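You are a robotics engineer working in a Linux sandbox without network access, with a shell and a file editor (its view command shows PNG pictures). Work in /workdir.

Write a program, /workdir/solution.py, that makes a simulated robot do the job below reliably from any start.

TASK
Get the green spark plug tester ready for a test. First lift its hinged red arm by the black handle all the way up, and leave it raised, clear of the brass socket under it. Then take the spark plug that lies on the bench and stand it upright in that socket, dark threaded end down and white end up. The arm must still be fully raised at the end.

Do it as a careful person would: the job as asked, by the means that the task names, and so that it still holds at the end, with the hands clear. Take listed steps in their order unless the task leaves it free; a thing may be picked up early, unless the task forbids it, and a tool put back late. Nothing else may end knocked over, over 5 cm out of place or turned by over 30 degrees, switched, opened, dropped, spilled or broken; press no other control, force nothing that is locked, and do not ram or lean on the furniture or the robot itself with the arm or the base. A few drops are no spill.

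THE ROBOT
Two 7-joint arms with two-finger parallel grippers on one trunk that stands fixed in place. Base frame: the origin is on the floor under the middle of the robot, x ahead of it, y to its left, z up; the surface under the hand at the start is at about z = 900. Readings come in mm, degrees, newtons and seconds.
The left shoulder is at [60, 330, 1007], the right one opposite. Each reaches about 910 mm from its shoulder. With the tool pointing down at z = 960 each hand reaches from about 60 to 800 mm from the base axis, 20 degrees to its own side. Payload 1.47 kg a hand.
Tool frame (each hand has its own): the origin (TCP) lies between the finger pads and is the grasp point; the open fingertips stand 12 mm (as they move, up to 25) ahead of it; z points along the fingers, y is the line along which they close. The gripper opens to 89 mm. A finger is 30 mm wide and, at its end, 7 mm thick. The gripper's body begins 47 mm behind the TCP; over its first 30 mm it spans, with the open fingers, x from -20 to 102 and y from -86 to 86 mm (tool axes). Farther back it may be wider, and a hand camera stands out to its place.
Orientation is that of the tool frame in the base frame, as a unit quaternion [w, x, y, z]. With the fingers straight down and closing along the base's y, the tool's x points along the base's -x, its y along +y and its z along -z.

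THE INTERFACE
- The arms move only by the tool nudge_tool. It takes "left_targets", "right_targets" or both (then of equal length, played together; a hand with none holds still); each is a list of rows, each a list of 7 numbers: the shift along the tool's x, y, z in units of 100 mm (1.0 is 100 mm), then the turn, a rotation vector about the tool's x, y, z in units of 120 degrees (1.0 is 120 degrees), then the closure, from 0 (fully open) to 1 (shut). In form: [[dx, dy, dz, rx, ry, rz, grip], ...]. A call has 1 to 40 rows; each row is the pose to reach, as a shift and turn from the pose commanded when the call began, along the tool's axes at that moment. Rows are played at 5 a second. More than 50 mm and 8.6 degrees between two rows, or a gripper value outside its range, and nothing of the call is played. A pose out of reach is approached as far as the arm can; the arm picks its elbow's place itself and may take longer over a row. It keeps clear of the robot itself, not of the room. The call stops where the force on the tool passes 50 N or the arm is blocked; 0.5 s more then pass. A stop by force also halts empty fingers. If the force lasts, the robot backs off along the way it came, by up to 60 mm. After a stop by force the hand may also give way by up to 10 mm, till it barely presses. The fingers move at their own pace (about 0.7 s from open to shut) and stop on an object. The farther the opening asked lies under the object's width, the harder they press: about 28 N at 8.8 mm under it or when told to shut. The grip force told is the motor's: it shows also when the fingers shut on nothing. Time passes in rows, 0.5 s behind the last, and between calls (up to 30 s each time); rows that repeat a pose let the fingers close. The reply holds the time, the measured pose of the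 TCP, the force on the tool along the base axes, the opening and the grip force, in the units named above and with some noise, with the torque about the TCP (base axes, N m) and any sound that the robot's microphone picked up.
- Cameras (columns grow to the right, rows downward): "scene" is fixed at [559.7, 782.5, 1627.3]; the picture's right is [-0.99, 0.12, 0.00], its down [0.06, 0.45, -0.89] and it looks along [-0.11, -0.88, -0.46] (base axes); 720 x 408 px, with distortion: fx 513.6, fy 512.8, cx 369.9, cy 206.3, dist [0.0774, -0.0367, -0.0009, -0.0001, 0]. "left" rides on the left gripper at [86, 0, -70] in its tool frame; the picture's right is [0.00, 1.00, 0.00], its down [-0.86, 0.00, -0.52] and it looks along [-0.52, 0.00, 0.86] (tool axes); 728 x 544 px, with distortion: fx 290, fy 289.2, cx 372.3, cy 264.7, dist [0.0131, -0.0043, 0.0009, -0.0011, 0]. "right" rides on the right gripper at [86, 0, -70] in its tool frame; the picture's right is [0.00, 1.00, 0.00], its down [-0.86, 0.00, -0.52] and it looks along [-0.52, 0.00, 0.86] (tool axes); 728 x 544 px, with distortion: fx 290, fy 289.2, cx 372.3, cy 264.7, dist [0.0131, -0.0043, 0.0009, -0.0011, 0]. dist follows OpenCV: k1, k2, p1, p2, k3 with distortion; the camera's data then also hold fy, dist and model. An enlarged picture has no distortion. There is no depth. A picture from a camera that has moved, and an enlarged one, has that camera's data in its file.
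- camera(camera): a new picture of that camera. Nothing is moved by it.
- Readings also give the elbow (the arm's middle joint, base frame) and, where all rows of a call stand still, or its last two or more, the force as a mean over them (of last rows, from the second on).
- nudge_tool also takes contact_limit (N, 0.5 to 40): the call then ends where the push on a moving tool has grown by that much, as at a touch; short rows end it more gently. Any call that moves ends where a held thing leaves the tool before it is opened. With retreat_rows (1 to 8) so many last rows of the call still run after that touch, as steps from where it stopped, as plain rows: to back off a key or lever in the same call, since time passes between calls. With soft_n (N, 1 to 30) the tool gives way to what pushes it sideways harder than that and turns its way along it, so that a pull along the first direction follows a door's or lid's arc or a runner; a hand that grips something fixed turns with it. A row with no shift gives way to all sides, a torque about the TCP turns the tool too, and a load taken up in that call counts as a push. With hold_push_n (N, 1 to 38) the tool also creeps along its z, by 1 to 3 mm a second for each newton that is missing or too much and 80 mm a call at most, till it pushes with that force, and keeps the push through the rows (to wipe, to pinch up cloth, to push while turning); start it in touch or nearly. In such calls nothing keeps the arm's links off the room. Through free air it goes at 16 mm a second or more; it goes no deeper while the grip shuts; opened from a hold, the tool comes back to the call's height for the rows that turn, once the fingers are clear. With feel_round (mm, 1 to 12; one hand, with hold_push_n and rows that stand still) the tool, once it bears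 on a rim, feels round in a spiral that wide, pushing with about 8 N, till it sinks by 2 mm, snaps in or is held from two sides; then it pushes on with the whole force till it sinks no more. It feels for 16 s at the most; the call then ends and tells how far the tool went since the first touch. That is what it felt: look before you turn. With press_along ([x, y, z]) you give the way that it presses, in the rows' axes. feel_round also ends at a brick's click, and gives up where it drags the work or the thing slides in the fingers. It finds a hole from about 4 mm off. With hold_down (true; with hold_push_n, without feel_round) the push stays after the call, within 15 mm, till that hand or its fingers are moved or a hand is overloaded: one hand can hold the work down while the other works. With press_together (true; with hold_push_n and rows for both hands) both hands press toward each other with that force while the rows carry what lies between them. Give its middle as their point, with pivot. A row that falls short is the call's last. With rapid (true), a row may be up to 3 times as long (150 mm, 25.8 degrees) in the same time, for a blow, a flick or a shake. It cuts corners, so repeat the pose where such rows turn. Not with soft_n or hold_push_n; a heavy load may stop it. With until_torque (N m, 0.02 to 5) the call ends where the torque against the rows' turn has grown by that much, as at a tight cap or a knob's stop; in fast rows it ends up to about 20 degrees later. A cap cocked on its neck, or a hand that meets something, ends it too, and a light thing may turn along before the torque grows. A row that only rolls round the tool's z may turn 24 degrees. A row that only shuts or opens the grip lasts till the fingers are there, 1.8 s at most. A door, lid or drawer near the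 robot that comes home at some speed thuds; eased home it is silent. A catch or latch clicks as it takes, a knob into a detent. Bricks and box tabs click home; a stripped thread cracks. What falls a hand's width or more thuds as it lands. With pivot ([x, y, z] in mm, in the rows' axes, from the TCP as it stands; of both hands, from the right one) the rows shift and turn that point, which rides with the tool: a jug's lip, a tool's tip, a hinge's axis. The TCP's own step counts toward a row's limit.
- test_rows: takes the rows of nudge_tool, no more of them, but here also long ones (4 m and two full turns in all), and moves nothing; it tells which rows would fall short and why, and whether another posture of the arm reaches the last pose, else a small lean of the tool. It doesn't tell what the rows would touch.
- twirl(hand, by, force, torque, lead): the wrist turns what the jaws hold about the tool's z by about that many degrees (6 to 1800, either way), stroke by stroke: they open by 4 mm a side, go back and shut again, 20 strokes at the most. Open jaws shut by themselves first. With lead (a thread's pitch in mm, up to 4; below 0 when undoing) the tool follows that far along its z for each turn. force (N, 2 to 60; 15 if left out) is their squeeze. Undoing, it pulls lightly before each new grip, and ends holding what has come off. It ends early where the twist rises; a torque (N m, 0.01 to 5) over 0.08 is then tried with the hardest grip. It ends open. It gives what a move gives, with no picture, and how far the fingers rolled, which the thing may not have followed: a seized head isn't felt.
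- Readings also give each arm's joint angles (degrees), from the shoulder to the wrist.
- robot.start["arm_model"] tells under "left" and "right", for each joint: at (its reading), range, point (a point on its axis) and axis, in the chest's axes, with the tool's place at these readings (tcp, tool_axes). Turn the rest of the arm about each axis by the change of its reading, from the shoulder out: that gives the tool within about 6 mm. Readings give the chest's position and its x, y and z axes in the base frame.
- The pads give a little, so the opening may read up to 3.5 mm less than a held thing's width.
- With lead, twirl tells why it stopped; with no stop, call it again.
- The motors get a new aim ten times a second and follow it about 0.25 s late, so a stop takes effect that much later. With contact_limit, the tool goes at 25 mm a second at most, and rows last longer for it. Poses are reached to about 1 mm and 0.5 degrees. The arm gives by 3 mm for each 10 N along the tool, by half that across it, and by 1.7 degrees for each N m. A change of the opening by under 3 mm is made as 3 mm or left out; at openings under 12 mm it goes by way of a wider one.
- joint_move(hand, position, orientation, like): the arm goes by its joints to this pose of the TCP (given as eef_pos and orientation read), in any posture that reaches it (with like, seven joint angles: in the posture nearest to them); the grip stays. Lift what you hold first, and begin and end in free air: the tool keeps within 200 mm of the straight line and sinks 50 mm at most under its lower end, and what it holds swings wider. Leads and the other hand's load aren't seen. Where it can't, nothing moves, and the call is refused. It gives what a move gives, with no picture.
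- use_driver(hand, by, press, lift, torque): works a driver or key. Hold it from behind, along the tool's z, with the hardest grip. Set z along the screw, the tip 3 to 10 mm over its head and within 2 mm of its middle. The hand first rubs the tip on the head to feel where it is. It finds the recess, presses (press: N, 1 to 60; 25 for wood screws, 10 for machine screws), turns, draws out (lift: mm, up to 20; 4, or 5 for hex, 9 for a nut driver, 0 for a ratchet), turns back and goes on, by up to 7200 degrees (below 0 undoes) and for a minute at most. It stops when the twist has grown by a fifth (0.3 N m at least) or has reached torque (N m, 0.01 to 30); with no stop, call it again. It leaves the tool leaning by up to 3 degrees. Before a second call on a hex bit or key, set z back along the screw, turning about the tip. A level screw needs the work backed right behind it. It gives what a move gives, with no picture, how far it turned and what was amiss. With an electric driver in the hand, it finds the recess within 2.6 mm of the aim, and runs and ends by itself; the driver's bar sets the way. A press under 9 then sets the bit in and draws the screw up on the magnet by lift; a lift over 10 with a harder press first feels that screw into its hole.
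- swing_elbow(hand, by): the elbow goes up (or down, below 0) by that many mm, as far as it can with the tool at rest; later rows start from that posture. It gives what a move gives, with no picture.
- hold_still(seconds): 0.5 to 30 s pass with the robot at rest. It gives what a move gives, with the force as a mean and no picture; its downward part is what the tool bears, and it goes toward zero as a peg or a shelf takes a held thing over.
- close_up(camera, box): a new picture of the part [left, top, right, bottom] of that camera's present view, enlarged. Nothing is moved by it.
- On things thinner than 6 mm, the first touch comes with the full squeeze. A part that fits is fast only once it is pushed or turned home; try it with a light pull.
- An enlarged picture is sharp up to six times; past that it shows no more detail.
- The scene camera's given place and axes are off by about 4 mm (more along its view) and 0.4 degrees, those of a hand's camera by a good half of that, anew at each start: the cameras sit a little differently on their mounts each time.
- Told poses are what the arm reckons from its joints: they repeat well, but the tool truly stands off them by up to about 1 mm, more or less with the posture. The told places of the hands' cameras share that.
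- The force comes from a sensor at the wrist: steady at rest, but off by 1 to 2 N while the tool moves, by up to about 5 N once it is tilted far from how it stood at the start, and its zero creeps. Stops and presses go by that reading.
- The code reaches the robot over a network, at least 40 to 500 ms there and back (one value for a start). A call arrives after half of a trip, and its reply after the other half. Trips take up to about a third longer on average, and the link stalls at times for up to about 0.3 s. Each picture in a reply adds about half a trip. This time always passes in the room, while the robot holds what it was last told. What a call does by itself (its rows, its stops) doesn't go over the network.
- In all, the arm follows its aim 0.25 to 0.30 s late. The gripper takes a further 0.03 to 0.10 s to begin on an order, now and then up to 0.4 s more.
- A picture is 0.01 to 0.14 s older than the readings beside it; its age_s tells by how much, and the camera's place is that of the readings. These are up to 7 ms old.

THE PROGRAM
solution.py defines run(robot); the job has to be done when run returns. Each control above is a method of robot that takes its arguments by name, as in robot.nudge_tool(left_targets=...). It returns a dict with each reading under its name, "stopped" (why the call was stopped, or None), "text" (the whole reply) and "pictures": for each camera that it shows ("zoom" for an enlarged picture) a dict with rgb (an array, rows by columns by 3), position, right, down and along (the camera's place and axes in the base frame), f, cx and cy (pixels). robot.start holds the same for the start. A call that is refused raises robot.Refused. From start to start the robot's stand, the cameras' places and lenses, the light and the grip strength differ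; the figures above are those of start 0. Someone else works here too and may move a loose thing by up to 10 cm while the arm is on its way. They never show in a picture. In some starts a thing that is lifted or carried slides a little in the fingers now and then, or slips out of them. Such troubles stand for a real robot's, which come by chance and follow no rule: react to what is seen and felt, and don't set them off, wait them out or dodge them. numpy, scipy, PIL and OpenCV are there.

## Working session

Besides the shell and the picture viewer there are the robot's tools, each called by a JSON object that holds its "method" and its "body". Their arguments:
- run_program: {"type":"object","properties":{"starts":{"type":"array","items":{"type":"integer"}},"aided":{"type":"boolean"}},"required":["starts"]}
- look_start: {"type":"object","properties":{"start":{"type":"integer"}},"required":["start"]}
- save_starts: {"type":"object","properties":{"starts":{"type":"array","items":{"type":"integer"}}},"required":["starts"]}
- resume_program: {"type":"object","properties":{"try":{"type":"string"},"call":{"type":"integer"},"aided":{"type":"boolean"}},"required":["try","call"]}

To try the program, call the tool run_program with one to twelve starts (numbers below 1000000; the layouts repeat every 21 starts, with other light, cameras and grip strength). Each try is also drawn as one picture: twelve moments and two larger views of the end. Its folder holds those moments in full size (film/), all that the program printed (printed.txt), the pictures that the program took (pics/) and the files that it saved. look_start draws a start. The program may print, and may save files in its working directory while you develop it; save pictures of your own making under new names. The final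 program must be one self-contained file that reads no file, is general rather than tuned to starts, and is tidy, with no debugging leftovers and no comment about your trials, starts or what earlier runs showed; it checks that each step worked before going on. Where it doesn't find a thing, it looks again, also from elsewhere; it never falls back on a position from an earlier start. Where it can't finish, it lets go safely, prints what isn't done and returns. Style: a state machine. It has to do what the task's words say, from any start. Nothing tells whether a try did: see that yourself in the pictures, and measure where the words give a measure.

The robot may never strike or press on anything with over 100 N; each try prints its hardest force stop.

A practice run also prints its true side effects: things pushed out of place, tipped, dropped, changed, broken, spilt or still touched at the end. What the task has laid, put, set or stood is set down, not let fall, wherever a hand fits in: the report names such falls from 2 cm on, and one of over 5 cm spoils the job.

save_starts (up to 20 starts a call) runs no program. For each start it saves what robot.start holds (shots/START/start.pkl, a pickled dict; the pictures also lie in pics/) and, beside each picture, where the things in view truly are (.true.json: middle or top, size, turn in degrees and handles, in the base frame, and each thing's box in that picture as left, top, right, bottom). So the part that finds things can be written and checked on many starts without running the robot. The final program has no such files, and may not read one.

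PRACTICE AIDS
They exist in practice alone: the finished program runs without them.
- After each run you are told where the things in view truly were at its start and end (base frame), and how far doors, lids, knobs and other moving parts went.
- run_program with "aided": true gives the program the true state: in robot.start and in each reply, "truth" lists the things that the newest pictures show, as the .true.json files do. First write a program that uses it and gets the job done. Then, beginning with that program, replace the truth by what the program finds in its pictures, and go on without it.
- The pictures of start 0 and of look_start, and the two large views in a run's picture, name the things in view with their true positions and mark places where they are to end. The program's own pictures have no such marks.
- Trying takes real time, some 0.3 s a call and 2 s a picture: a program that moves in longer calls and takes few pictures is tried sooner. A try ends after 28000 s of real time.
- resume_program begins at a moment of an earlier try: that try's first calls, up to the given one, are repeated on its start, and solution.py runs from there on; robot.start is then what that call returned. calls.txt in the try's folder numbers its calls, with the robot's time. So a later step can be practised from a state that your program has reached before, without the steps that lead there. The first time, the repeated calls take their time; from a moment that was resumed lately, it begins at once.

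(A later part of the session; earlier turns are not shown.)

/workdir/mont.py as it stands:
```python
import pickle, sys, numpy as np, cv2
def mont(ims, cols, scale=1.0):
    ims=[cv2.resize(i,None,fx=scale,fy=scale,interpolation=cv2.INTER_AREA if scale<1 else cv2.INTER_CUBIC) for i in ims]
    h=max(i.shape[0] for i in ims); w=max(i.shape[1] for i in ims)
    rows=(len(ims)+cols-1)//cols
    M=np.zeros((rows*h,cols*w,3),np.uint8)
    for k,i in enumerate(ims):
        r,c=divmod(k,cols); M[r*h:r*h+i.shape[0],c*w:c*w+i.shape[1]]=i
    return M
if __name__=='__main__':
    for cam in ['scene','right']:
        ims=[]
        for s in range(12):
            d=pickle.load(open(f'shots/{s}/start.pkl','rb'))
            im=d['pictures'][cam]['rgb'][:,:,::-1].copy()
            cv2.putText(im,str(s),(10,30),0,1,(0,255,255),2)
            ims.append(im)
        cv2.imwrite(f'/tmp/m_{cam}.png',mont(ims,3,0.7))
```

View /tmp/m_scene.png

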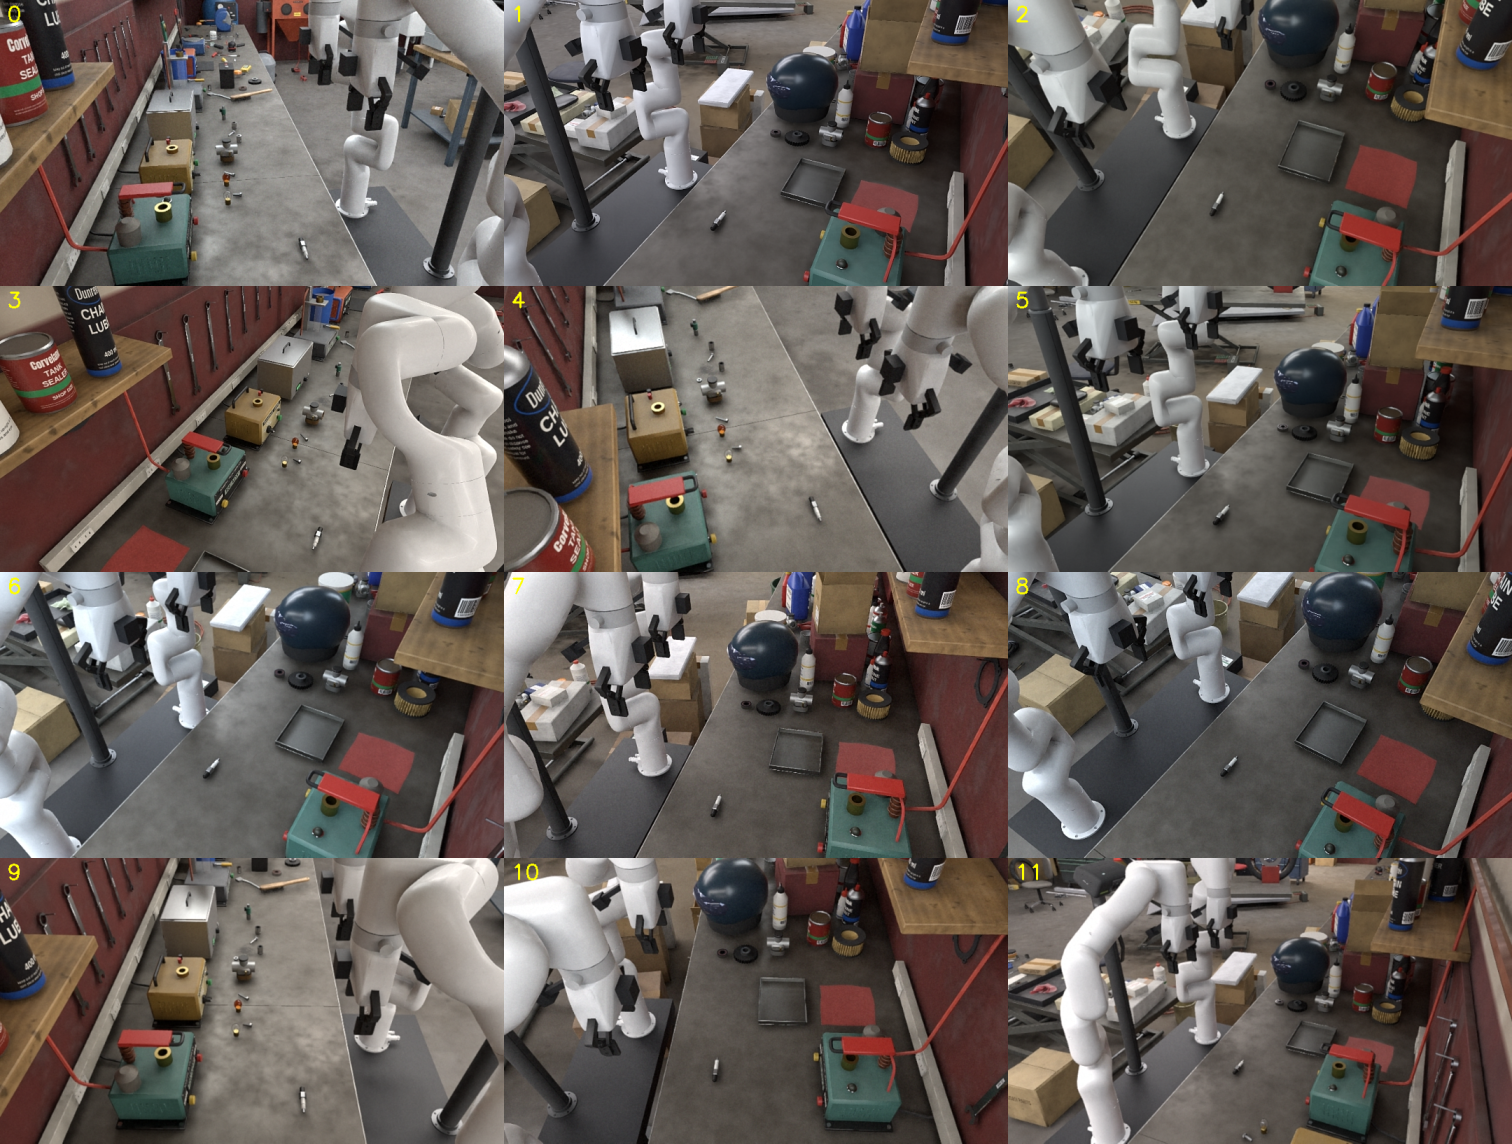

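View /tmp/m_right.png

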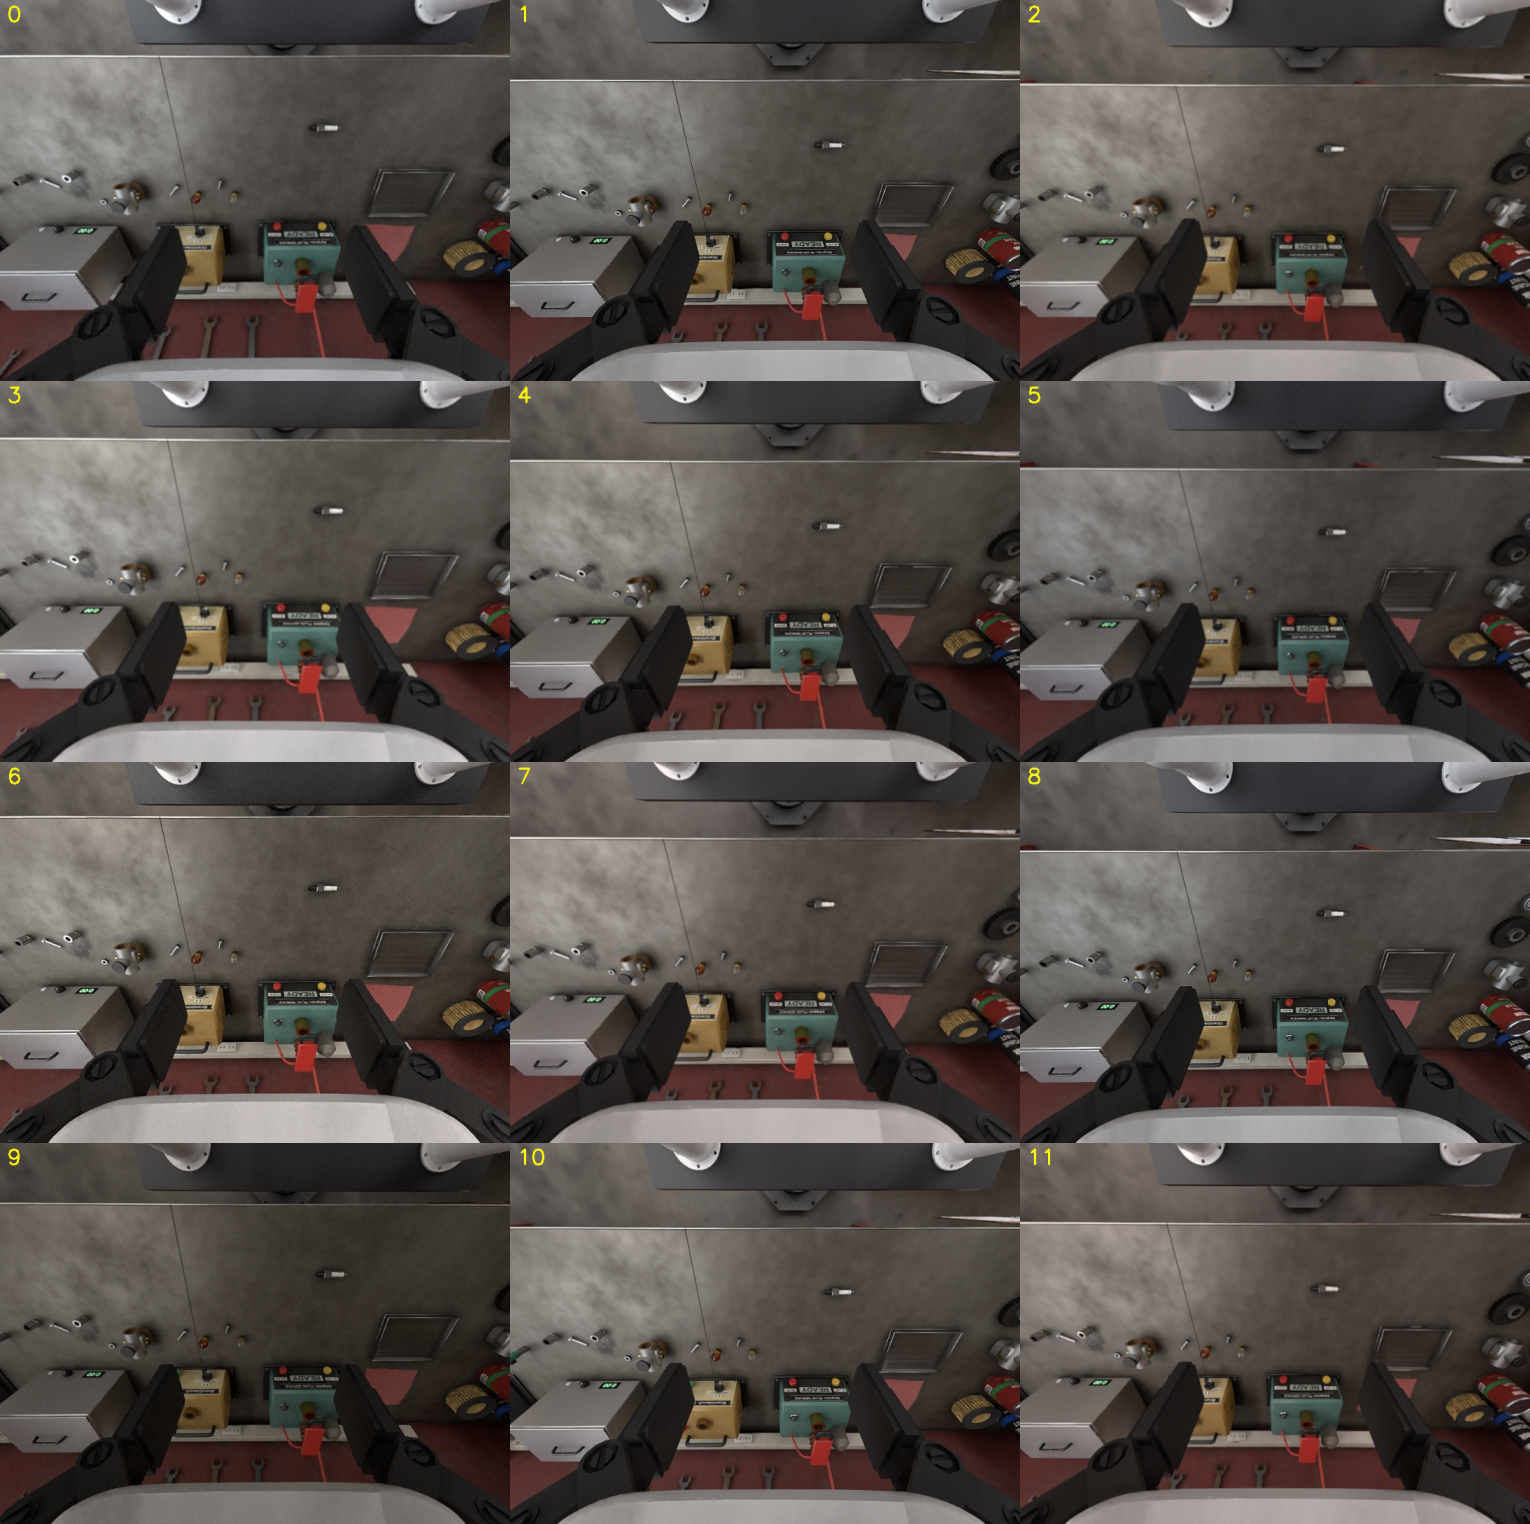

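```bash
mkdir -p /workdir/dev; cd /workdir/dev; cat > base.py <<'E'
import numpy as np, cv2, pickle
from scipy.spatial.transform import Rotation as Rot, Slerp

def unit(v):
    v=np.asarray(v,float); return v/np.linalg.norm(v)
def frame(z,x):
    z=unit(z); x=np.asarray(x,float); x=unit(x-z*(x@z)); return np.column_stack([x,np.cross(z,x),z])
def q2R(q): return Rot.from_quat([q[1],q[2],q[3],q[0]]).as_matrix()
def R2q(R):
    q=Rot.from_matrix(R).as_quat(); return [float(q[3]),float(q[0]),float(q[1]),float(q[2])]

class Dev:
    def __init__(s,robot):
        s.r=robot; s.last=robot.start; s.grip={'left':0.,'right':0.}; s.n=0
    def pose(s,h): return np.array(s.last[h+'_eef_pos'],float), q2R(s.last[h+'_orientation'])
    def rows(s,h,poses,grip,mm=40,deg=8):
        p0,R0=s.pose(h); p,R=p0,R0; rows=[]
        for (p1,R1) in poses:
            p1=np.asarray(p1,float); rv=Rot.from_matrix(R.T@R1).as_rotvec()
            n=max(1,int(np.ceil(max(np.linalg.norm(p1-p)/mm,np.degrees(np.linalg.norm(rv))/deg))))
            for k in range(1,n+1):
                pk=p+(p1-p)*k/n; Rk=R@Rot.from_rotvec(rv*k/n).as_matrix()
                rows.append([*(R0.T@(pk-p0)/100),*(np.degrees(Rot.from_matrix(R0.T@Rk).as_rotvec())/120),grip])
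            p,R=p1,R1
        return [[float(v) for v in r] for r in rows]
    def go(s,h,poses,grip=None,mm=40,deg=8,hold=0,**kw):
        if grip is not None: s.grip[h]=grip
        rows=s.rows(h,poses,s.grip[h],mm,deg); rows+= [rows[-1]]*hold
        s.last=s.r.nudge_tool(**{h+'_targets':rows},**kw)
        p,R=s.pose(h)
        print('go',h,len(rows),'err',np.round(p-poses[-1][0],1),round(float(np.degrees(Rot.from_matrix(R.T@poses[-1][1]).magnitude())),1),'p',p,'F',s.last[h+'_ft_force'],'T',s.last[h+'_wrist_torque'],'gap',s.last[h+'_finger_gap'],s.last[h+'_grasp_force'],'q',s.last[h+'_joint angles'],'stop',s.last['stopped'],'pics',list(s.last.get('pictures',{})))
        return s.last
    def keep(s,name,rep):
        pickle.dump(rep,open(name+'.pkl','wb'))
E
cat > kin.py <<'E'
import numpy as np
from scipy.spatial.transform import Rotation as Rot
class Kin:
    def __init__(s,start,h):
        m=start['arm_model'][h]; c=np.array(start['chest position']); A=np.array(start['chest axes']).T
        s.at=np.array(m['at']); s.lo,s.hi=np.array(m['range']).T
        s.pt=np.array(m['point'])@A.T+c; s.ax=np.array(m['axis'])@A.T; s.ax/=np.linalg.norm(s.ax,axis=1)[:,None]
        s.tcp=A@np.array(m['tcp'])+c; s.R=A@np.array(m['tool_axes']).T
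    def fk(s,q):
        Rs=Rot.from_rotvec(s.ax*np.radians(np.asarray(q)-s.at)[:,None]).as_matrix()
        R=np.eye(3); t=np.zeros(3); P=[];A=[]
        for i in range(7):
            P.append(R@s.pt[i]+t); A.append(R@s.ax[i])
            t=t+R@(s.pt[i]-Rs[i]@s.pt[i]); R=R@Rs[i]
        return R@s.tcp+t,R@s.R,np.array(P),np.array(A)
    def ik(s,p,R,q0,it=100,w=200.):
        q=np.array(q0,float)
        for _ in range(it):
            pp,RR,P,A=s.fk(q)
            e=np.r_[p-pp,w*Rot.from_matrix(R@RR.T).as_rotvec()]
            if np.linalg.norm(e)<0.05: break
            J=np.vstack([np.cross(A,pp-P).T,w*A.T])
            d=J.T@np.linalg.solve(J@J.T+np.eye(6)*100,e)
            d=np.degrees(d); d*=min(1,10/np.abs(d).max())
            q=np.clip(q+d,s.lo,s.hi)
        return q,np.linalg.norm(e[:3]),np.degrees(np.linalg.norm(e[3:])/w)
E
cat > p1.py <<'E'
def run(robot):
    d=Dev(robot)
    T={t['name']:t for t in robot.start['truth']} if isinstance(robot.start['truth'],list) else None
    print(robot.start['truth'])
    S=np.array(T['plug tester socket']['top'])
    def zoom(cam,P,half,name):
        pic=robot.camera(camera=cam)['pictures'][cam]
        v=P-pic['position']; u=pic['cx']+pic['f']*(v@pic['right'])/(v@pic['along']); w=pic['cy']+pic['f']*(v@pic['down'])/(v@pic['along'])
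        H,W=pic['rgb'].shape[:2]
        r=robot.close_up(camera=cam,box=[int(max(0,u-half)),int(max(0,w-half*.75)),int(min(W,u+half)),int(min(H,w+half*.75))])
        print({k:(v if k!='rgb' else v.shape) for k,v in r['pictures']['zoom'].items()}); print(r['text'])
        d.keep(name,r)
    zoom('scene',S+[10,0,40],80,'a')
    zoom('scene',np.array(T['spark plug']['centre']),40,'b')
    zoom('right',np.array(T['spark plug']['centre']),40,'c')
    zoom('right',S+[0,0,40],70,'d')
    R=frame([1,0.3,-0.35],[0,0,1])
    r=d.go('right',[(S+[-200,-60,140],R)])
    print(r['text'])
    zoom('right',S+[0,0,40],140,'e')
    R=frame([1,0.5,0.1],[0,0,1])
    r=d.go('right',[(S+[-200,-100,40],R)])
    zoom('right',S+[0,0,40],140,'f')
E
cat base.py p1.py > ../solution.py
```

```text
(no output)
```

{"method": "run_program", "body": {"starts": [1], "aided": true}}

```text
start 1: the program ran to its end; ended at 10 s after 14 calls; force stops 0; side effects: plug tester lead was not taken as far as it goes; picture: runs/003_start1/film.png
truly, at the start (base frame, mm): plug lead arm middle [792.0, 0.0, 1108.0], turned to -0.0 degrees (shut 0.0, open 95.0); spark plug middle [400.0, 40.0, 909.0], turned 0.0 degrees; plug tester socket top [770.0, 0.0, 1020.0], turned -90.0 degrees
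truly, at the end (base frame, mm): plug lead arm middle [792.0, 0.0, 1108.0], turned to -0.0 degrees (shut 0.0, open 95.0); spark plug middle [400.0, 40.0, 909.0], turned 0.0 degrees; plug tester socket top [770.0, 0.0, 1020.0], turned -90.0 degrees; tail bulb middle [600.0, -200.0, 925.0], turned 0.0 degrees; spark test button middle [697.0, -70.0, 945.0], slid to -0.0 (shut 0.0, open 5.0); bolt middle [566.0, -241.0, 906.0], turned -16.0 degrees; plug blast button middle [697.0, 70.0, 945.0], slid to -0.0 (shut 0.0, open 5.0); amber bulb middle [600.0, -310.0, 925.0], turned 0.0 degrees; bulb tester dial middle [706.0, -310.0, 955.0], turned to 0.0 degrees (shut 0.0, open 120.0); bolt middle [587.0, -379.0, 906.0], turned -40.0 degrees; bulb test button middle [707.0, -410.0, 945.0], slid to -0.0 (shut 0.0, open 5.0); gummed carburettor middle [590.0, -500.0, 941.0], turned 90.0 degrees; steel parts tray middle [600.0, 320.0, 910.0], turned -90.0 degrees
truly, parts that move: plug lead arm turns from 0 (shut) to 95 (open) degrees: -0 at the start, -0 to -0 on the way, -0 at the end; spark test button slides from 0 (shut) to 5 (open) mm: -0 at the start, -0 to -0 on the way, -0 at the end; plug blast button slides from 0 (shut) to 5 (open) mm: -0 at the start, -0 to -0 on the way, -0 at the end; bulb tester dial turns from 0 (shut) to 120 (open) degrees: 0 at the start, 0 to 0 on the way, 0 at the end; bulb test button slides from 0 (shut) to 5 (open) mm: -0 at the start, -0 to -0 on the way, -0 at the end
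50.0, 'cx': 805.2, 'cy': -561.8, 'age_s': 0.073, 'rgb': (411, 720, 3)}
6.89 times; it has an f, cx and cy of its own
{'position': array([ 213.5, -116.4, 1425.7]), 'right': array([-8.0e-04,  1.0e+00,  1.8e-03]), 'down': array([ 8.550e-01, -3.000e-04,  5.187e-01]), 'along': array([ 0.5187,  0.0019, -0.855 ]), 'f': 2618.1, 'cx': -382.6, 'cy': 802.9, 'age_s': 0.045, 'rgb': (543, 728, 3)}
9.03 times; it has an f, cx and cy of its own
{'position': array([ 213.5, -116.4, 1425.7]), 'right': array([-8.0e-04,  1.0e+00,  1.8e-03]), 'down': array([ 8.550e-01, -3.000e-04,  5.187e-01]), 'along': array([ 0.5187,  0.0019, -0.855 ]), 'f': 1508.4, 'cx': 79.9, 'cy': -443.5, 'age_s': 0.027, 'rgb': (543, 728, 3)}
5.20 times; it has an f, cx and cy of its own
go right 21 err [-0.4  0.2  0. ] 0.2 p [ 569.6  -59.8 1160. ] F [0.0, 0.6, -0.1] T [-0.01, -0.03, -0.06] gap 88.9 0.0 q [-22.2, -12.0, 62.1, 126.7, 67.6, -19.0, -48.4] stop None pics []
clock: 7.1
left_eef_pos: [287.4, 141.7, 1354.7]
left_orientation: [0.0, 0.0, 1.0, 0.0]
left_ft_force: [-0.1, 0.0, -0.1]
left_wrist_torque: [0.01, -0.01, 0.0]
left_finger_gap: 88.9
left_grasp_force: 0.0
left_joint angles: [38.3, -3.4, 1.3, 47.8, 0.1, 135.6, -140.4]
left_elbow: [87.0, 307.1, 1302.9]
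right_eef_pos: [569.6, -59.8, 1160.0]
right_orientation: [-0.084, 0.804, 0.117, 0.577]
right_ft_force: [0.0, 0.6, -0.1]
right_wrist_torque: [-0.01, -0.03, -0.06]
right_finger_gap: 88.9
right_grasp_force: 0.0
right_joint angles: [-22.2, -12.0, 62.1, 126.7, 67.6, -19.0, -48.4]
right_elbow: [42.9, -273.0, 1298.9]
right joints allow a turn about the tool's z of: [230.0, -320.0]
chest position: [-0.2, 0.1, 1006.9]
chest axes: [[1.0, 0.0, 0.0], [0.0, 1.0, 0.0], [0.0, 0.0, 1.0]]
{'position': array([ 532.7,  -71.9, 1264.1]), 'right': array([ 2.873e-01, -9.579e-01,  2.000e-04]), 'down': array([-0.7307, -0.2193, -0.6466]), 'along': array([ 0.6193,  0.1856, -0.7629]), 'f': 748.9, 'cx': 366.7, 'cy': 407.4, 'age_s': 0.047, 'rgb': (543, 728, 3)}
2.58 times; it has an f, cx and cy of its own
go right 4 err [-0.3 -0.2 -0.2] 0.4 p [ 569.7 -100.2 1059.8] F [0.0, 0.5, 0.0] T [0.01, 0.0, -0.08] gap 88.9 0.3 q [1.8, 20.4, 22.1, 143.9, -5.1, -77.5, -6.2] stop None pics []
{'position': array([ 501.4, -136.3, 1139.6]), 'right': array([ 0.4539, -0.8911,  0.0014]), 'down': array([-0.3885, -0.1994, -0.8996]), 'along': array([ 0.8019,  0.4077, -0.4368]), 'f': 748.9, 'cx': 364.1, 'cy': 420.4, 'age_s': 0.048, 'rgb': (543, 728, 3)}
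2.58 times; it has an f, cx and cy of its own
```

```bash
cd /workdir; ls runs/003_start1 runs/003_start1/*/; cat runs/003_start1/calls.txt; head -c 1500 runs/003_start1/printed.txt; cat > /workdir/dev/show.py <<'E'
import sys,pickle,cv2,numpy as np
sys.path.insert(0,'/workdir')
from mont import mont
out,cols,scale=sys.argv[1],int(sys.argv[2]),float(sys.argv[3])
ims=[]
for f in sys.argv[4:]:
    if f.endswith('.pkl'):
        r=pickle.load(open(f,'rb'))
        for c,p in r['pictures'].items(): ims.append(p['rgb'][:,:,::-1].copy())
    else: ims.append(cv2.imread(f))
cv2.imwrite(out,mont(ims,cols,scale))
E
python3 dev/show.py /tmp/a.png 2 1 runs/003_start1/[a-f].pkl
```

```text
runs/003_start1:
a.pkl
b.pkl
c.pkl
calls.txt
d.pkl
e.pkl
f.pkl
film
film.png
pics
printed.txt
solution.py

runs/003_start1/film/:
00_0s.png
01_0s.png
02_0s.png
03_0s.png
04_0s.png
05_1s.png
06_1s.png
07_7s.png
08_7s.png
09_7s.png
10_10s.png
11_10s.png

runs/003_start1/pics/:
000_left.json
000_left.png
000_right.json
000_right.png
000_scene.json
000_scene.png
001_scene.json
001_scene.png
002_zoom.json
002_zoom.png
003_scene.json
003_scene.png
004_zoom.json
004_zoom.png
005_right.json
005_right.png
006_zoom.json
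006_zoom.png
007_right.json
007_right.png
008_zoom.json
008_zoom.png
011_right.json
011_right.png
012_zoom.json
012_zoom.png
014_right.json
014_right.png
015_zoom.json
015_zoom.png
1 0.1 s camera
2 0.4 s close_up
3 0.6 s camera
4 0.8 s close_up
5 1.1 s camera
6 1.3 s close_up
7 1.5 s camera
8 1.8 s close_up
9 7.1 s nudge_tool
10 7.2 s camera
11 7.5 s close_up
12 9.3 s nudge_tool
13 9.4 s camera
14 9.6 s close_up
[{'name': 'plug lead arm', 'centre': [792.0, 0.0, 1108.0], 'handles': [[712.0, 0.0, 1109.0]], 'moves': 'turns', 'axis': [0.0, 1.0, 0.0], 'pivot': [860.0, 0.0, 1109.0], 'now': -0.0, 'shut_open': [0.0, 95.0]}, {'name': 'spark plug', 'centre': [400.0, 40.0, 909.0], 'size': [21.0, 18.0, 80.0], 'yaw': 0.0, 'tilt': 90, 'foot_top_z': [895.0, 923.0]}, {'name': 'plug tester socket', 'top': [770.0, 0.0, 1020.0], 'size': [26.0, 26.0], 'yaw': -90.0}]
{'position': array([ 829.6, -640.6, 1685.3]), 'right': array([0.9202, 0.3913, 0.    ]), 'down': array([ 0.2115, -0.4974, -0.8413]), 'along': array([-0.3293,  0.7742, -0.5405]), 'f': 1876.3, 'cx': -87.3, 'cy': -224.5, 'age_s': 0.088, 'rgb': (411, 720, 3)}
3.45 times; it has an f, cx and cy of its own
{'position': array([ 829.6, -640.6, 1685.3]), 'right': array([0.9202, 0.3913, 0.    ]), 'down': array([ 0.2115, -0.4974, -0.8413]), 'along': array([-0.3293,  0.7742, -0.5405]), 'f': 3750.0, 'cx': 805.2, 'cy': -561.8, 'age_s': 0.073, 'rgb': (411, 720, 3)}
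6.89 times; it has an f, cx and cy of its own
{'position': array([ 213.5, -116.4, 1425.7]), 'right': array([-8.0e-04,  1.0e+00,  1.8e-03]), 'down': array([ 8.550e-01, -3.000e-04,  5.187e-01]), 'along': array([ 0.5187,  0.0019, -0.855 ]), 'f': 2618.1, 'cx': -382.6, 'cy': 802.9, 'age_s': 0.045, 'rgb': (543, 728, 3)}
9.03 times; it has an f, cx and cy of its own
{'position': array([ 213.5, -116.4, 1425.7]), 'right': array([-8.0e-04,  1.0e+00,  1.8e-03]), 'down': array([ 8.550e-01, -3.000e-04,  5.187
```

View /tmp/a.png

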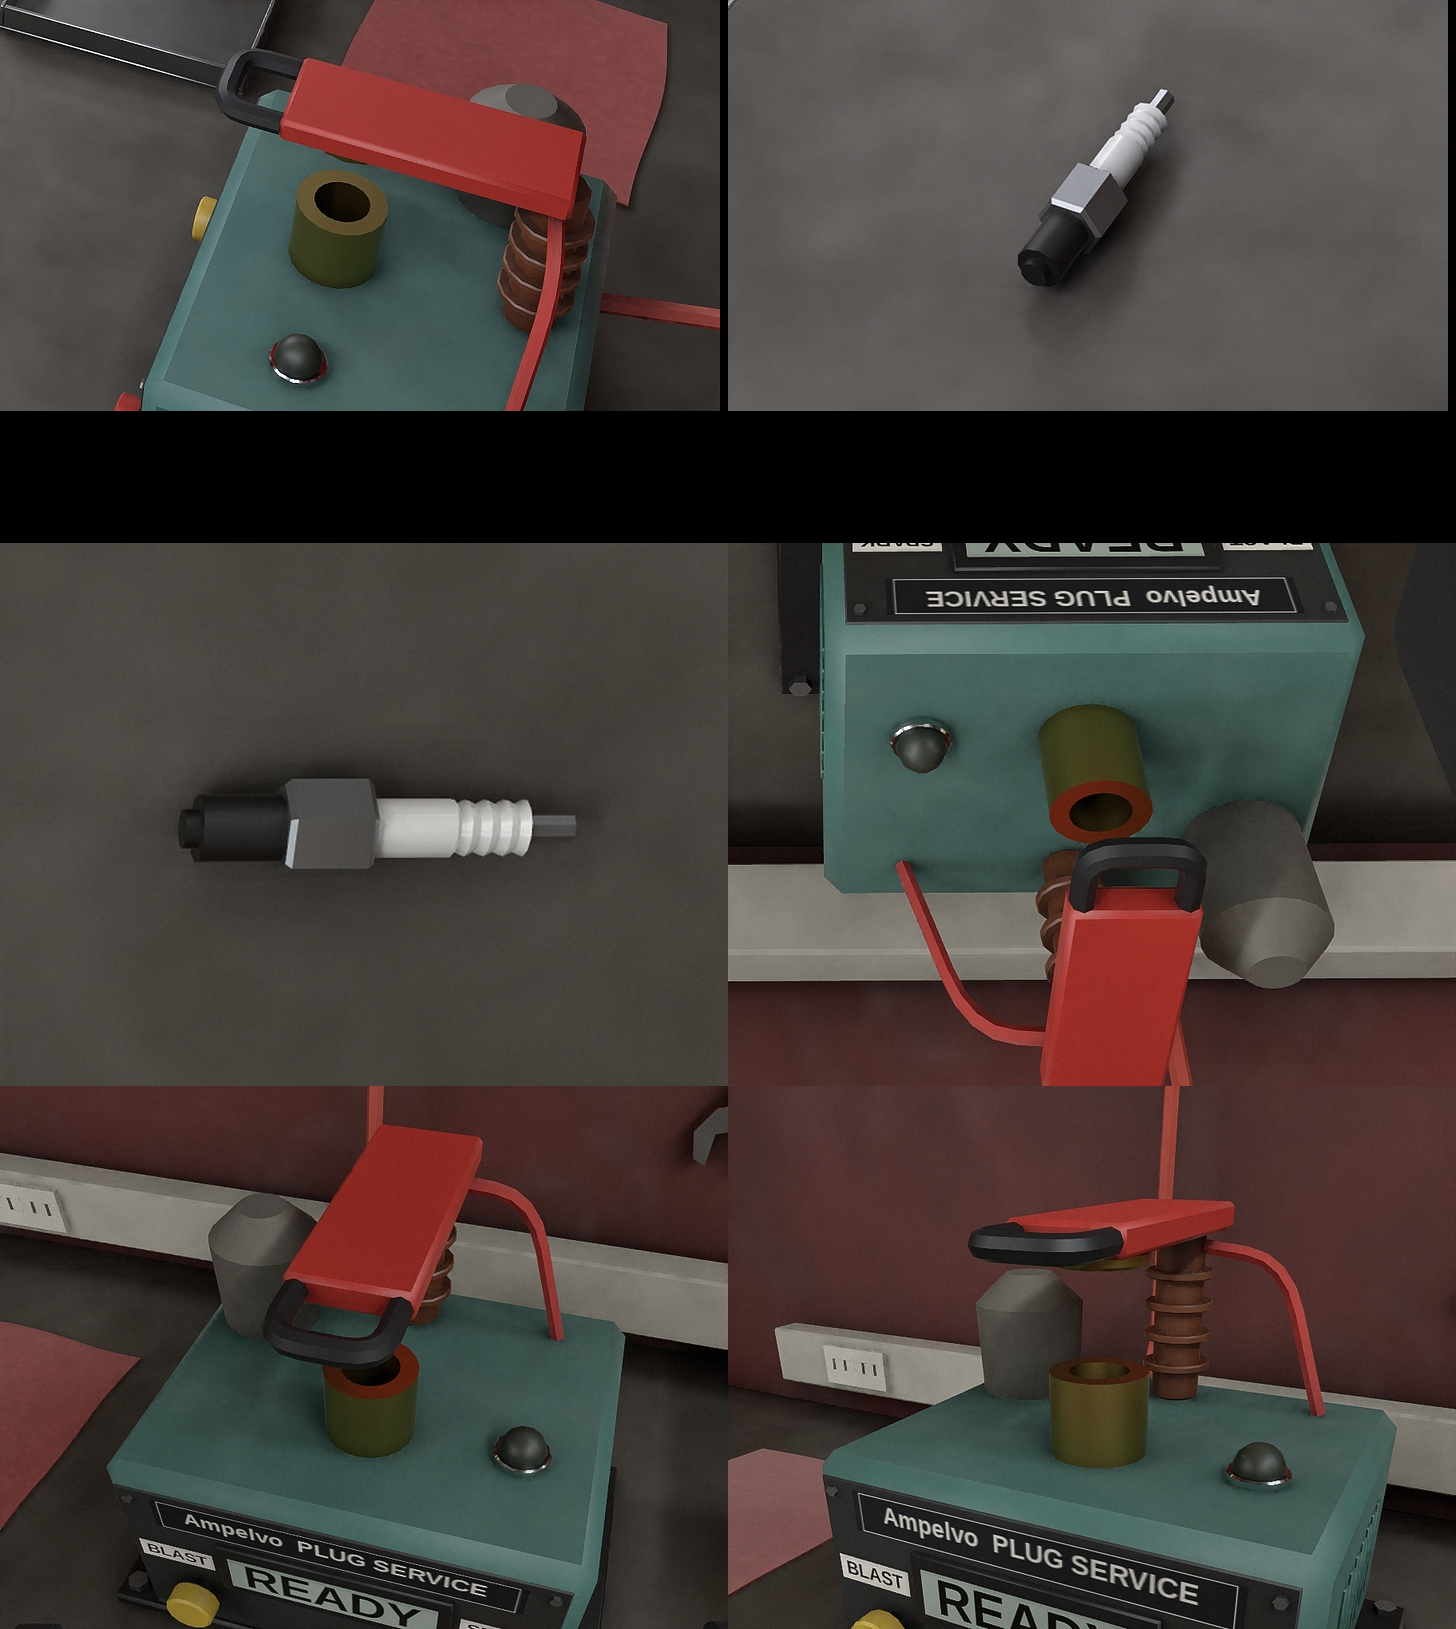

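```bash
cd /workdir/dev; cat > meas.py <<'E'
import pickle,numpy as np,cv2,sys
sys.path.insert(0,'/workdir')
from mont import mont
def ray(p,u,v): 
    d=p['along']+p['right']*(u-p['cx'])/p['f']+p['down']*(v-p['cy'])/p['f']; return d/np.linalg.norm(d)
def hit(p,u,v,z):
    d=ray(p,u,v); return p['position']+d*(z-p['position'][2])/d[2]
def proj(p,P):
    v=np.atleast_2d(P)-p['position']; z=v@p['along']; return np.c_[p['cx']+p['f']*(v@p['right'])/z,p['cy']+p['f']*(v@p['down'])/z]
def tri(obs):
    A=np.zeros((3,3));b=np.zeros(3)
    for p,u,v in obs:
        d=ray(p,u,v); M=np.eye(3)-np.outer(d,d); A+=M;b+=M@p['position']
    return np.linalg.solve(A,b)
L=lambda n:pickle.load(open(f'../runs/003_start1/{n}.pkl','rb'))['pictures']['zoom']
if __name__=='__main__':
    a,b,c,d,e,f=[L(n) for n in 'abcdef']
    print('socket top',tri([(a,342,202),(d,1099-728,811-543),(f,1099-728,1369-1086)]))
    for nm,(u,v) in dict(tip=(180,828),thr0=(197,828),hex0=(288,828),hex1=(376,828),rib=(458,828),w1=(530,828),term=(577,828),hexa=(330,779),hexb=(330,869),thra=(240,794),thrb=(240,862),wa=(420,799),wb=(420,858)).items():
        print(nm,hit(c,u,v-543,909).round(1))
    S=np.array([770,0,1020.])
    ims=[]
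    t=np.linspace(0,2*np.pi,60)
    for p in (a,d,e,f):
        im=p['rgb'][:,:,::-1].copy()
        def poly(P,col=(0,255,255)): cv2.polylines(im,[np.round(proj(p,np.array(P,float))*16).astype(np.int32)],True,col,1,cv2.LINE_AA,4)
        for r,z in ((20,0),(20,34),(12,34)): poly(S+np.c_[r*np.cos(t),r*np.sin(t),z+0*t])
        poly([(740,-25,1116),(860,-25,1116),(860,25,1116),(740,25,1116)])
        poly([(740,-20,1109),(712,-20,1109),(712,20,1109),(740,20,1109)],(0,255,0))
        poly([(710,-100,1020),(880,-100,1020),(880,100,1020),(710,100,1020)],(255,255,0))
        ims.append(im)
    cv2.imwrite('/tmp/a.png',mont(ims,2))
E
python3 meas.py
```

```text
socket top [ 7.69692786e+02 -1.08822205e-02  1.05783126e+03]
tip [4.021e+02 7.000e-01 9.090e+02]
thr0 [402.1   4.2 909. ]
hex0 [402.1  22.9 909. ]
hex1 [402.1  41.1 909. ]
rib [402.1  58.  909. ]
w1 [402.1  72.9 909. ]
term [402.1  82.6 909. ]
hexa [391.7  30.1 909. ]
hexb [411.   32.9 909. ]
thra [394.8  12.1 909. ]
thrb [409.5  13.9 909. ]
wa [395.9  49.2 909. ]
wb [408.6  51.2 909. ]
```

View /tmp/a.png

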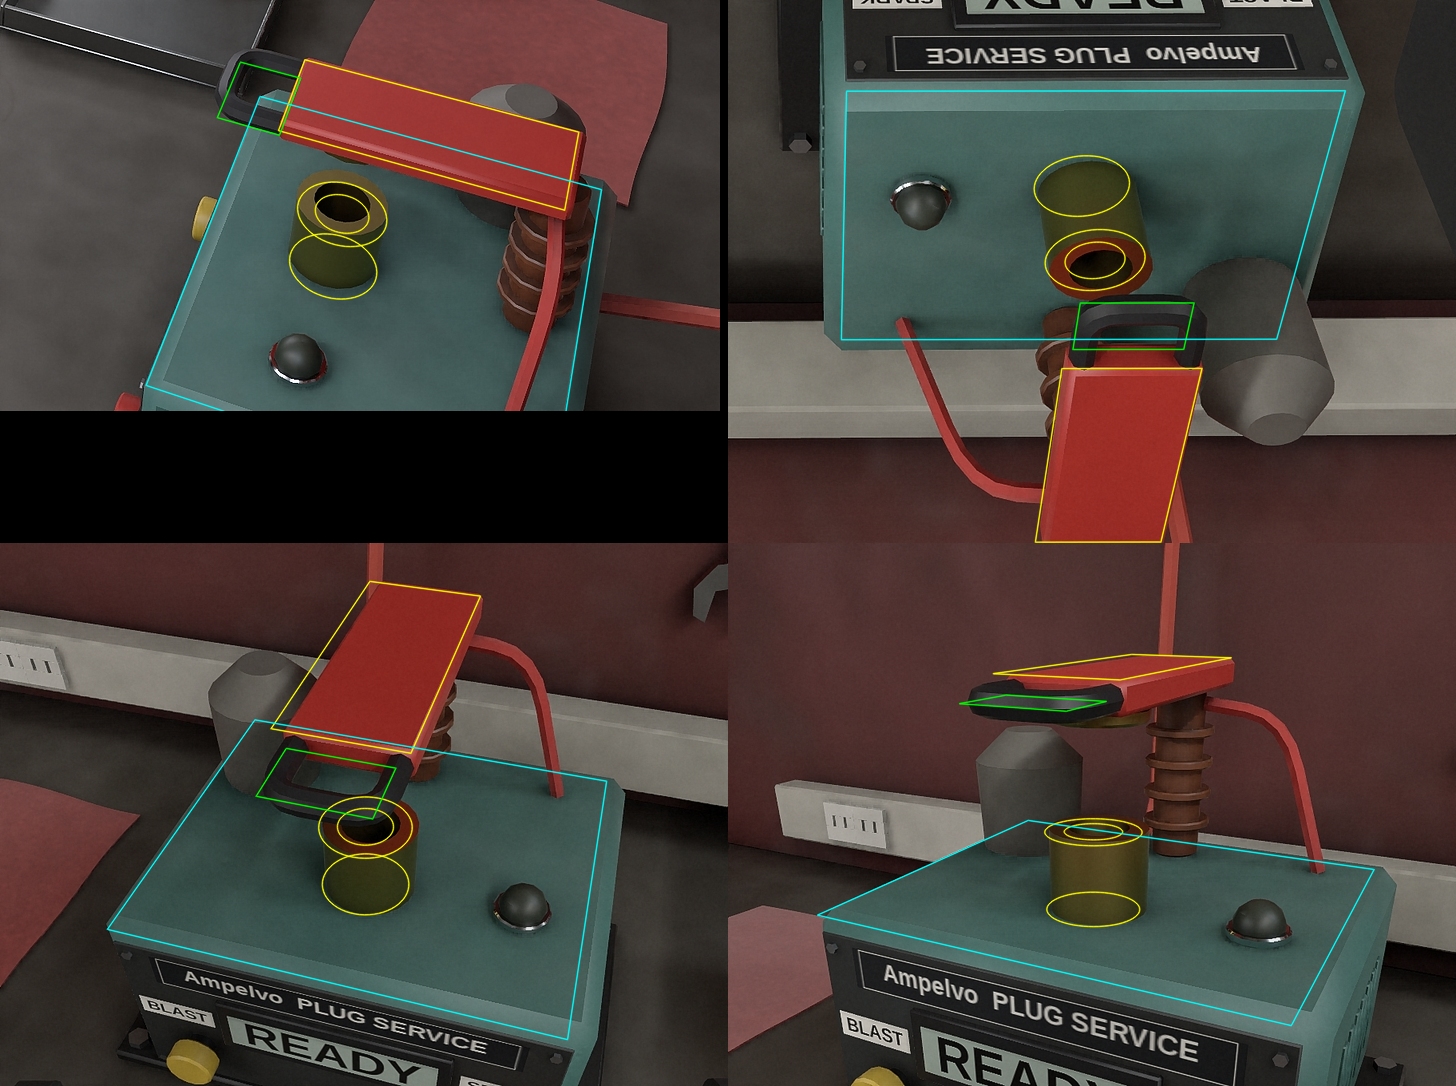

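```bash
cd /workdir/dev; cat > t1.py <<'E'
from base import *; from kin import Kin
st=pickle.load(open('../shots/1/start.pkl','rb'))
K=Kin(st,'right')
p,R,P,A=K.fk([-22.2, -12.0, 62.1, 126.7, 67.6, -19.0, -48.4]); print(p)
p,R,P,A=K.fk([1.8, 20.4, 22.1, 143.9, -5.1, -77.5, -6.2]); print(p,P)
np.set_printoptions(precision=0,suppress=True,linewidth=200)
for piv in ([860,0,1109],[860,-50,1109],[810,0,1109]):
  for r,back in ((140,5),):
   for up in (1,-1):
    for pit0,pit1 in ((0,0),(0,15),(-20,10),(-30,-10),(20,20)):
      q=np.array([-22.2, -12.0, 62.1, 126.7, 67.6, -19.0, -48.4+(0 if up>0 else 180)])
      out=[]
      for a in (0,20,40,60,80,95):
        t=np.radians(a); pit=np.radians(pit0+(pit1-pit0)*a/95)
        z=np.array([np.cos(pit),0,np.sin(pit)]); R=frame(z,[0,0,up])
        p=np.array(piv)+r*np.array([-np.cos(t),0,np.sin(t)])-back*z
        q,e,ea=K.ik(p,R,q)
        if a in(0,95): out.append((q.copy(),round(e,1),round(np.linalg.norm(K.fk(q)[2][4]-K.pt[0]))))
      print(piv,up,pit0,pit1,*out)
E
python3 t1.py
```

```text
[ 569.49363558  -59.90119449 1159.54077032]
[ 569.25748552 -100.09485876 1060.1211435 ] [[  59.8        -329.9        1006.9       ]
 [  59.8        -329.9        1006.9       ]
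 [ 161.82738729 -326.69820821 1281.53395779]
 [ 206.79423043 -305.47895574 1264.61366399]
 [ 352.66490972 -201.38324071  962.64650181]
 [ 352.66490972 -201.38324071  962.64650181]
 [ 436.30034376 -167.77516375 1046.63430649]]
[860, 0, 1109] 1 0 0 (array([ 15.,  52.,  48.,  78.,  41., -70., -65.]), np.float64(0.0), 575) (array([ 33.,  68., -60.,  19.,   0.,  19.,  54.]), np.float64(3.4), 648)
[860, 0, 1109] 1 0 15 (array([ 15.,  52.,  48.,  78.,  41., -70., -65.]), np.float64(0.0), 575) (array([  32.,   80., -117.,   21.,   36.,   13.,   72.]), np.float64(0.0), 649)
[860, 0, 1109] 1 -20 10 (array([-90., -64.,  96.,  93.,  66.,  13.,  -2.]), np.float64(0.0), 531) (array([-146.,  -77.,   81.,   22.,   27.,   13.,   63.]), np.float64(0.0), 649)
[860, 0, 1109] 1 -30 -10 (array([-92., -62.,  93.,  89.,  61.,  28.,   1.]), np.float64(0.0), 546) (array([-145.,  -62.,  134.,   24.,   -0.,   26.,   41.]), np.float64(12.9), 649)
[860, 0, 1109] 1 20 20 (array([ 19.,  62.,  40.,  73.,  18., -80., -51.]), np.float64(0.0), 588) (array([  31.,   82., -129.,   21.,   34.,   13.,   86.]), np.float64(0.0), 649)
[860, 0, 1109] -1 0 0 (array([ 15.,  52.,  48.,  78.,  41., -70., 115.]), np.float64(0.0), 575) (array([  36.,   78., -114.,   22.,   71.,   24.,  175.]), np.float64(5.3), 649)
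[860, 0, 1109] -1 0 15 (array([ 15.,  52.,  48.,  78.,  41., -70., 115.]), np.float64(0.0), 575) (array([  30.,   88., -152.,   26.,   87.,   18.,  175.]), np.float64(3.9), 649)
[860, 0, 1109] -1 -20 10 (array([-90., -68.,  92.,  92.,  73.,  17., 175.]), np.float64(0.0), 534) (array([-147.,  -86.,   39.,   25.,   86.,   20.,  175.]), np.float64(3.7), 649)
[860, 0, 1109] -1 -30 -10 (array([-93., -75.,  81.,  87.,  79.,  40., 175.]), np.float64(0.0), 550) (array([-140.,  -67.,  106.,   27.,   35.,   26.,  175.]), np.float64(12.1), 648)
[860, 0, 1109] -1 20 20 (array([ 19.,  62.,  40.,  73.,  18., -80., 129.]), np.float64(0.0), 588) (array([  27.,   90., -165.,   27.,   88.,   18.,  175.]), np.float64(4.3), 648)
[860, -50, 1109] 1 0 0 (array([  6.,  47.,  50.,  91.,  39., -70., -59.]), np.float64(0.0), 538) (array([ 46.,  73., -88.,  42.,  62.,  12.,  16.]), np.float64(0.0), 640)
[860, -50, 1109] 1 0 15 (array([  6.,  47.,  50.,  91.,  39., -70., -59.]), np.float64(0.0), 538) (array([  40.,   86., -112.,   41.,   68.,    2.,   37.]), np.float64(0.0), 641)
[860, -50, 1109] 1 -20 10 (array([  7.,  44.,  56.,  75.,  71., -60., -89.]), np.float64(0.0), 583) (array([  44.,   81., -100.,   41.,   65.,    3.,   26.]), np.float64(0.0), 640)
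[860, -50, 1109] 1 -30 -10 (array([-91., -57.,  94.,  95.,  64.,  24.,  -8.]), np.float64(0.0), 524) (array([-138.,  -69.,   94.,   34.,   59.,   26.,   16.]), np.float64(0.0), 646)
[860, -50, 1109] 1 20 20 (array([ 10.,  57.,  40.,  85.,  16., -82., -46.]), np.float64(0.0), 555) (array([  36.,   92., -127.,   41.,   68.,    3.,   52.]), np.float64(0.0), 641)
[860, -50, 1109] -1 0 0 (array([  6.,  47.,  50.,  91.,  39., -70., 121.]), np.float64(0.0), 538) (array([  44.,   82., -112.,   40.,   89.,   21.,  175.]), np.float64(0.4), 642)
[860, -50, 1109] -1 0 15 (array([  6.,  47.,  50.,  91.,  39., -70., 121.]), np.float64(0.0), 538) (array([  37.,   92., -128.,   39.,   90.,    8.,  175.]), np.float64(1.2), 642)
[860, -50, 1109] -1 -20 10 (array([  7.,  44.,  56.,  75.,  71., -60.,  91.]), np.float64(0.0), 583) (array([  41.,   88., -119.,   40.,   90.,   11.,  175.]), np.float64(0.8), 642)
[860, -50, 1109] -1 -30 -10 (array([-91., -57.,  94.,  95.,  64.,  24., 172.]), np.float64(0.0), 524) (array([-140.,  -77.,   66.,   33.,   89.,   35.,  175.]), np.float64(0.5), 646)
[860, -50, 1109] -1 20 20 (array([ 10.,  57.,  40.,  85.,  16., -82., 134.]), np.float64(0.0), 555) (array([  32.,   96., -142.,   40.,   90.,    8.,  175.]), np.float64(1.7), 642)
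[810, 0, 1109] 1 0 0 (array([ 13.,  47.,  51.,  91.,  42., -76., -61.]), np.float64(0.0), 538) (array([ 39.,  57.,  -7.,  30.,  94., -29., -90.]), np.float64(23.7), 648)
[810, 0, 1109] 1 0 15 (array([ 13.,  47.,  51.,  91.,  42., -76., -61.]), np.float64(0.0), 538) (array([  56.,   89., -110.,   56.,   73.,    2.,   27.]), np.float64(0.0), 623)
[810, 0, 1109] 1 -20 10 (array([-79., -65.,  91., 103.,  69.,  13.,  -4.]), np.float64(0.0), 497) (array([-121.,  -81.,   81.,   57.,   66.,    3.,   21.]), np.float64(0.0), 621)
[810, 0, 1109] 1 -30 -10 (array([-81., -61.,  88.,  99.,  61.,  27.,   0.]), np.float64(0.0), 510) (array([-120.,  -68.,   90.,   52.,   59.,   24.,   13.]), np.float64(0.0), 628)
[810, 0, 1109] 1 20 20 (array([ 17.,  56.,  41.,  87.,  20., -88., -50.]), np.float64(0.0), 551) (array([  52.,   95., -120.,   56.,   73.,    2.,   39.]), np.float64(0.0), 623)
[810, 0, 1109] -1 0 0 (array([ 13.,  47.,  51.,  91.,  42., -76., 119.]), np.float64(0.0), 538) (array([ 38.,  55.,  -6.,  35.,  90., -30.,  94.]), np.float64(27.6), 645)
[810, 0, 1109] -1 0 15 (array([ 13.,  47.,  51.,  91.,  42., -76., 119.]), np.float64(0.0), 538) (array([  52.,   95., -122.,   55.,   90.,    9.,  175.]), np.float64(0.6), 624)
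[810, 0, 1109] -1 -20 10 (array([-79., -66.,  90., 103.,  71.,  15., 175.]), np.float64(0.0), 498) (array([-125.,  -90.,   64.,   55.,   90.,   12.,  175.]), np.float64(0.4), 624)
[810, 0, 1109] -1 -30 -10 (array([-82., -72.,  81.,  98.,  75.,  36., 175.]), np.float64(0.0), 515) (array([-124.,  -80.,   64.,   51.,   90.,   37.,  175.]), np.float64(0.2), 630)
[810, 0, 1109] -1 20 20 (array([ 17.,  56.,  41.,  87.,  20., -88., 130.]), np.float64(0.0), 551) (array([  48.,  100., -133.,   55.,   90.,    8.,  175.]), np.float64(0.9), 624)
```

```bash
cd /workdir/dev; cat > p2.py <<'E'
def zoom(d,cam,P,half,name):
    robot=d.r
    pic=robot.camera(camera=cam)['pictures'][cam]
    v=P-pic['position']; u=pic['cx']+pic['f']*(v@pic['right'])/(v@pic['along']); w=pic['cy']+pic['f']*(v@pic['down'])/(v@pic['along'])
    H,W=pic['rgb'].shape[:2]
    r=robot.close_up(camera=cam,box=[int(max(0,u-half)),int(max(0,w-half*.75)),int(min(W,u+half)),int(min(H,w+half*.75))])
    d.keep(name,r); return r
def ang(r):
    return [t['now'] for t in r.get('truth',[]) if t['name']=='plug lead arm']
def run(robot):
    d=Dev(robot)
    T={t['name']:t for t in robot.start['truth']}
    piv=np.array(T['plug lead arm']['pivot'])
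    def P(a,r=138,back=8,yaw=0,pit=0):
        t=np.radians(a); z=np.array([np.cos(np.radians(pit))*np.cos(np.radians(yaw)),np.cos(np.radians(pit))*np.sin(np.radians(yaw)),np.sin(np.radians(pit))])
        return piv+r*np.array([-np.cos(t),0,np.sin(t)])-back*z, frame(z,[0,0,1])
    p,R=P(0,back=12)
    d.go('right',[(p+[-100,0,40],R)])
    d.go('right',[(p,R)],mm=15,grip=0.15)
    zoom(d,'right',p,200,'a')
    d.go('right',[(p,R)],grip=0.6,hold=3)
    zoom(d,'right',p,200,'b')
    zoom(d,'scene',p,80,'c')
    for a in (5,10,20,30,45):
        r=d.go('right',[P(a,back=12)],mm=5,hold=2)
    print(ang(zoom(d,'scene',p+[0,0,80],80,'d')))
    d.go('right',[P(45,back=12)],grip=0.15,hold=3)
    robot.hold_still(seconds=3)
    print(ang(zoom(d,'scene',p+[0,0,80],80,'e')))
    d.go('right',[P(45,back=12)],grip=0.6,hold=3)
    for a in (55,65,75,85,90,93,95,97):
        r=d.go('right',[P(a,back=12)],mm=5,hold=2)
        print(r['text'].split('chest')[0].split('right_elbow')[1], r['text'].split('chest axes')[1][50:])
    print(ang(zoom(d,'scene',p+[80,0,80],80,'f')))
    d.go('right',[P(95,back=12)],grip=0.15,hold=3)
    d.go('right',[P(95,back=120)])
    print(ang(zoom(d,'right',piv+[0,0,50],200,'g')))
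E
cat base.py p2.py > ../solution.py
```

```text
(no output)
```

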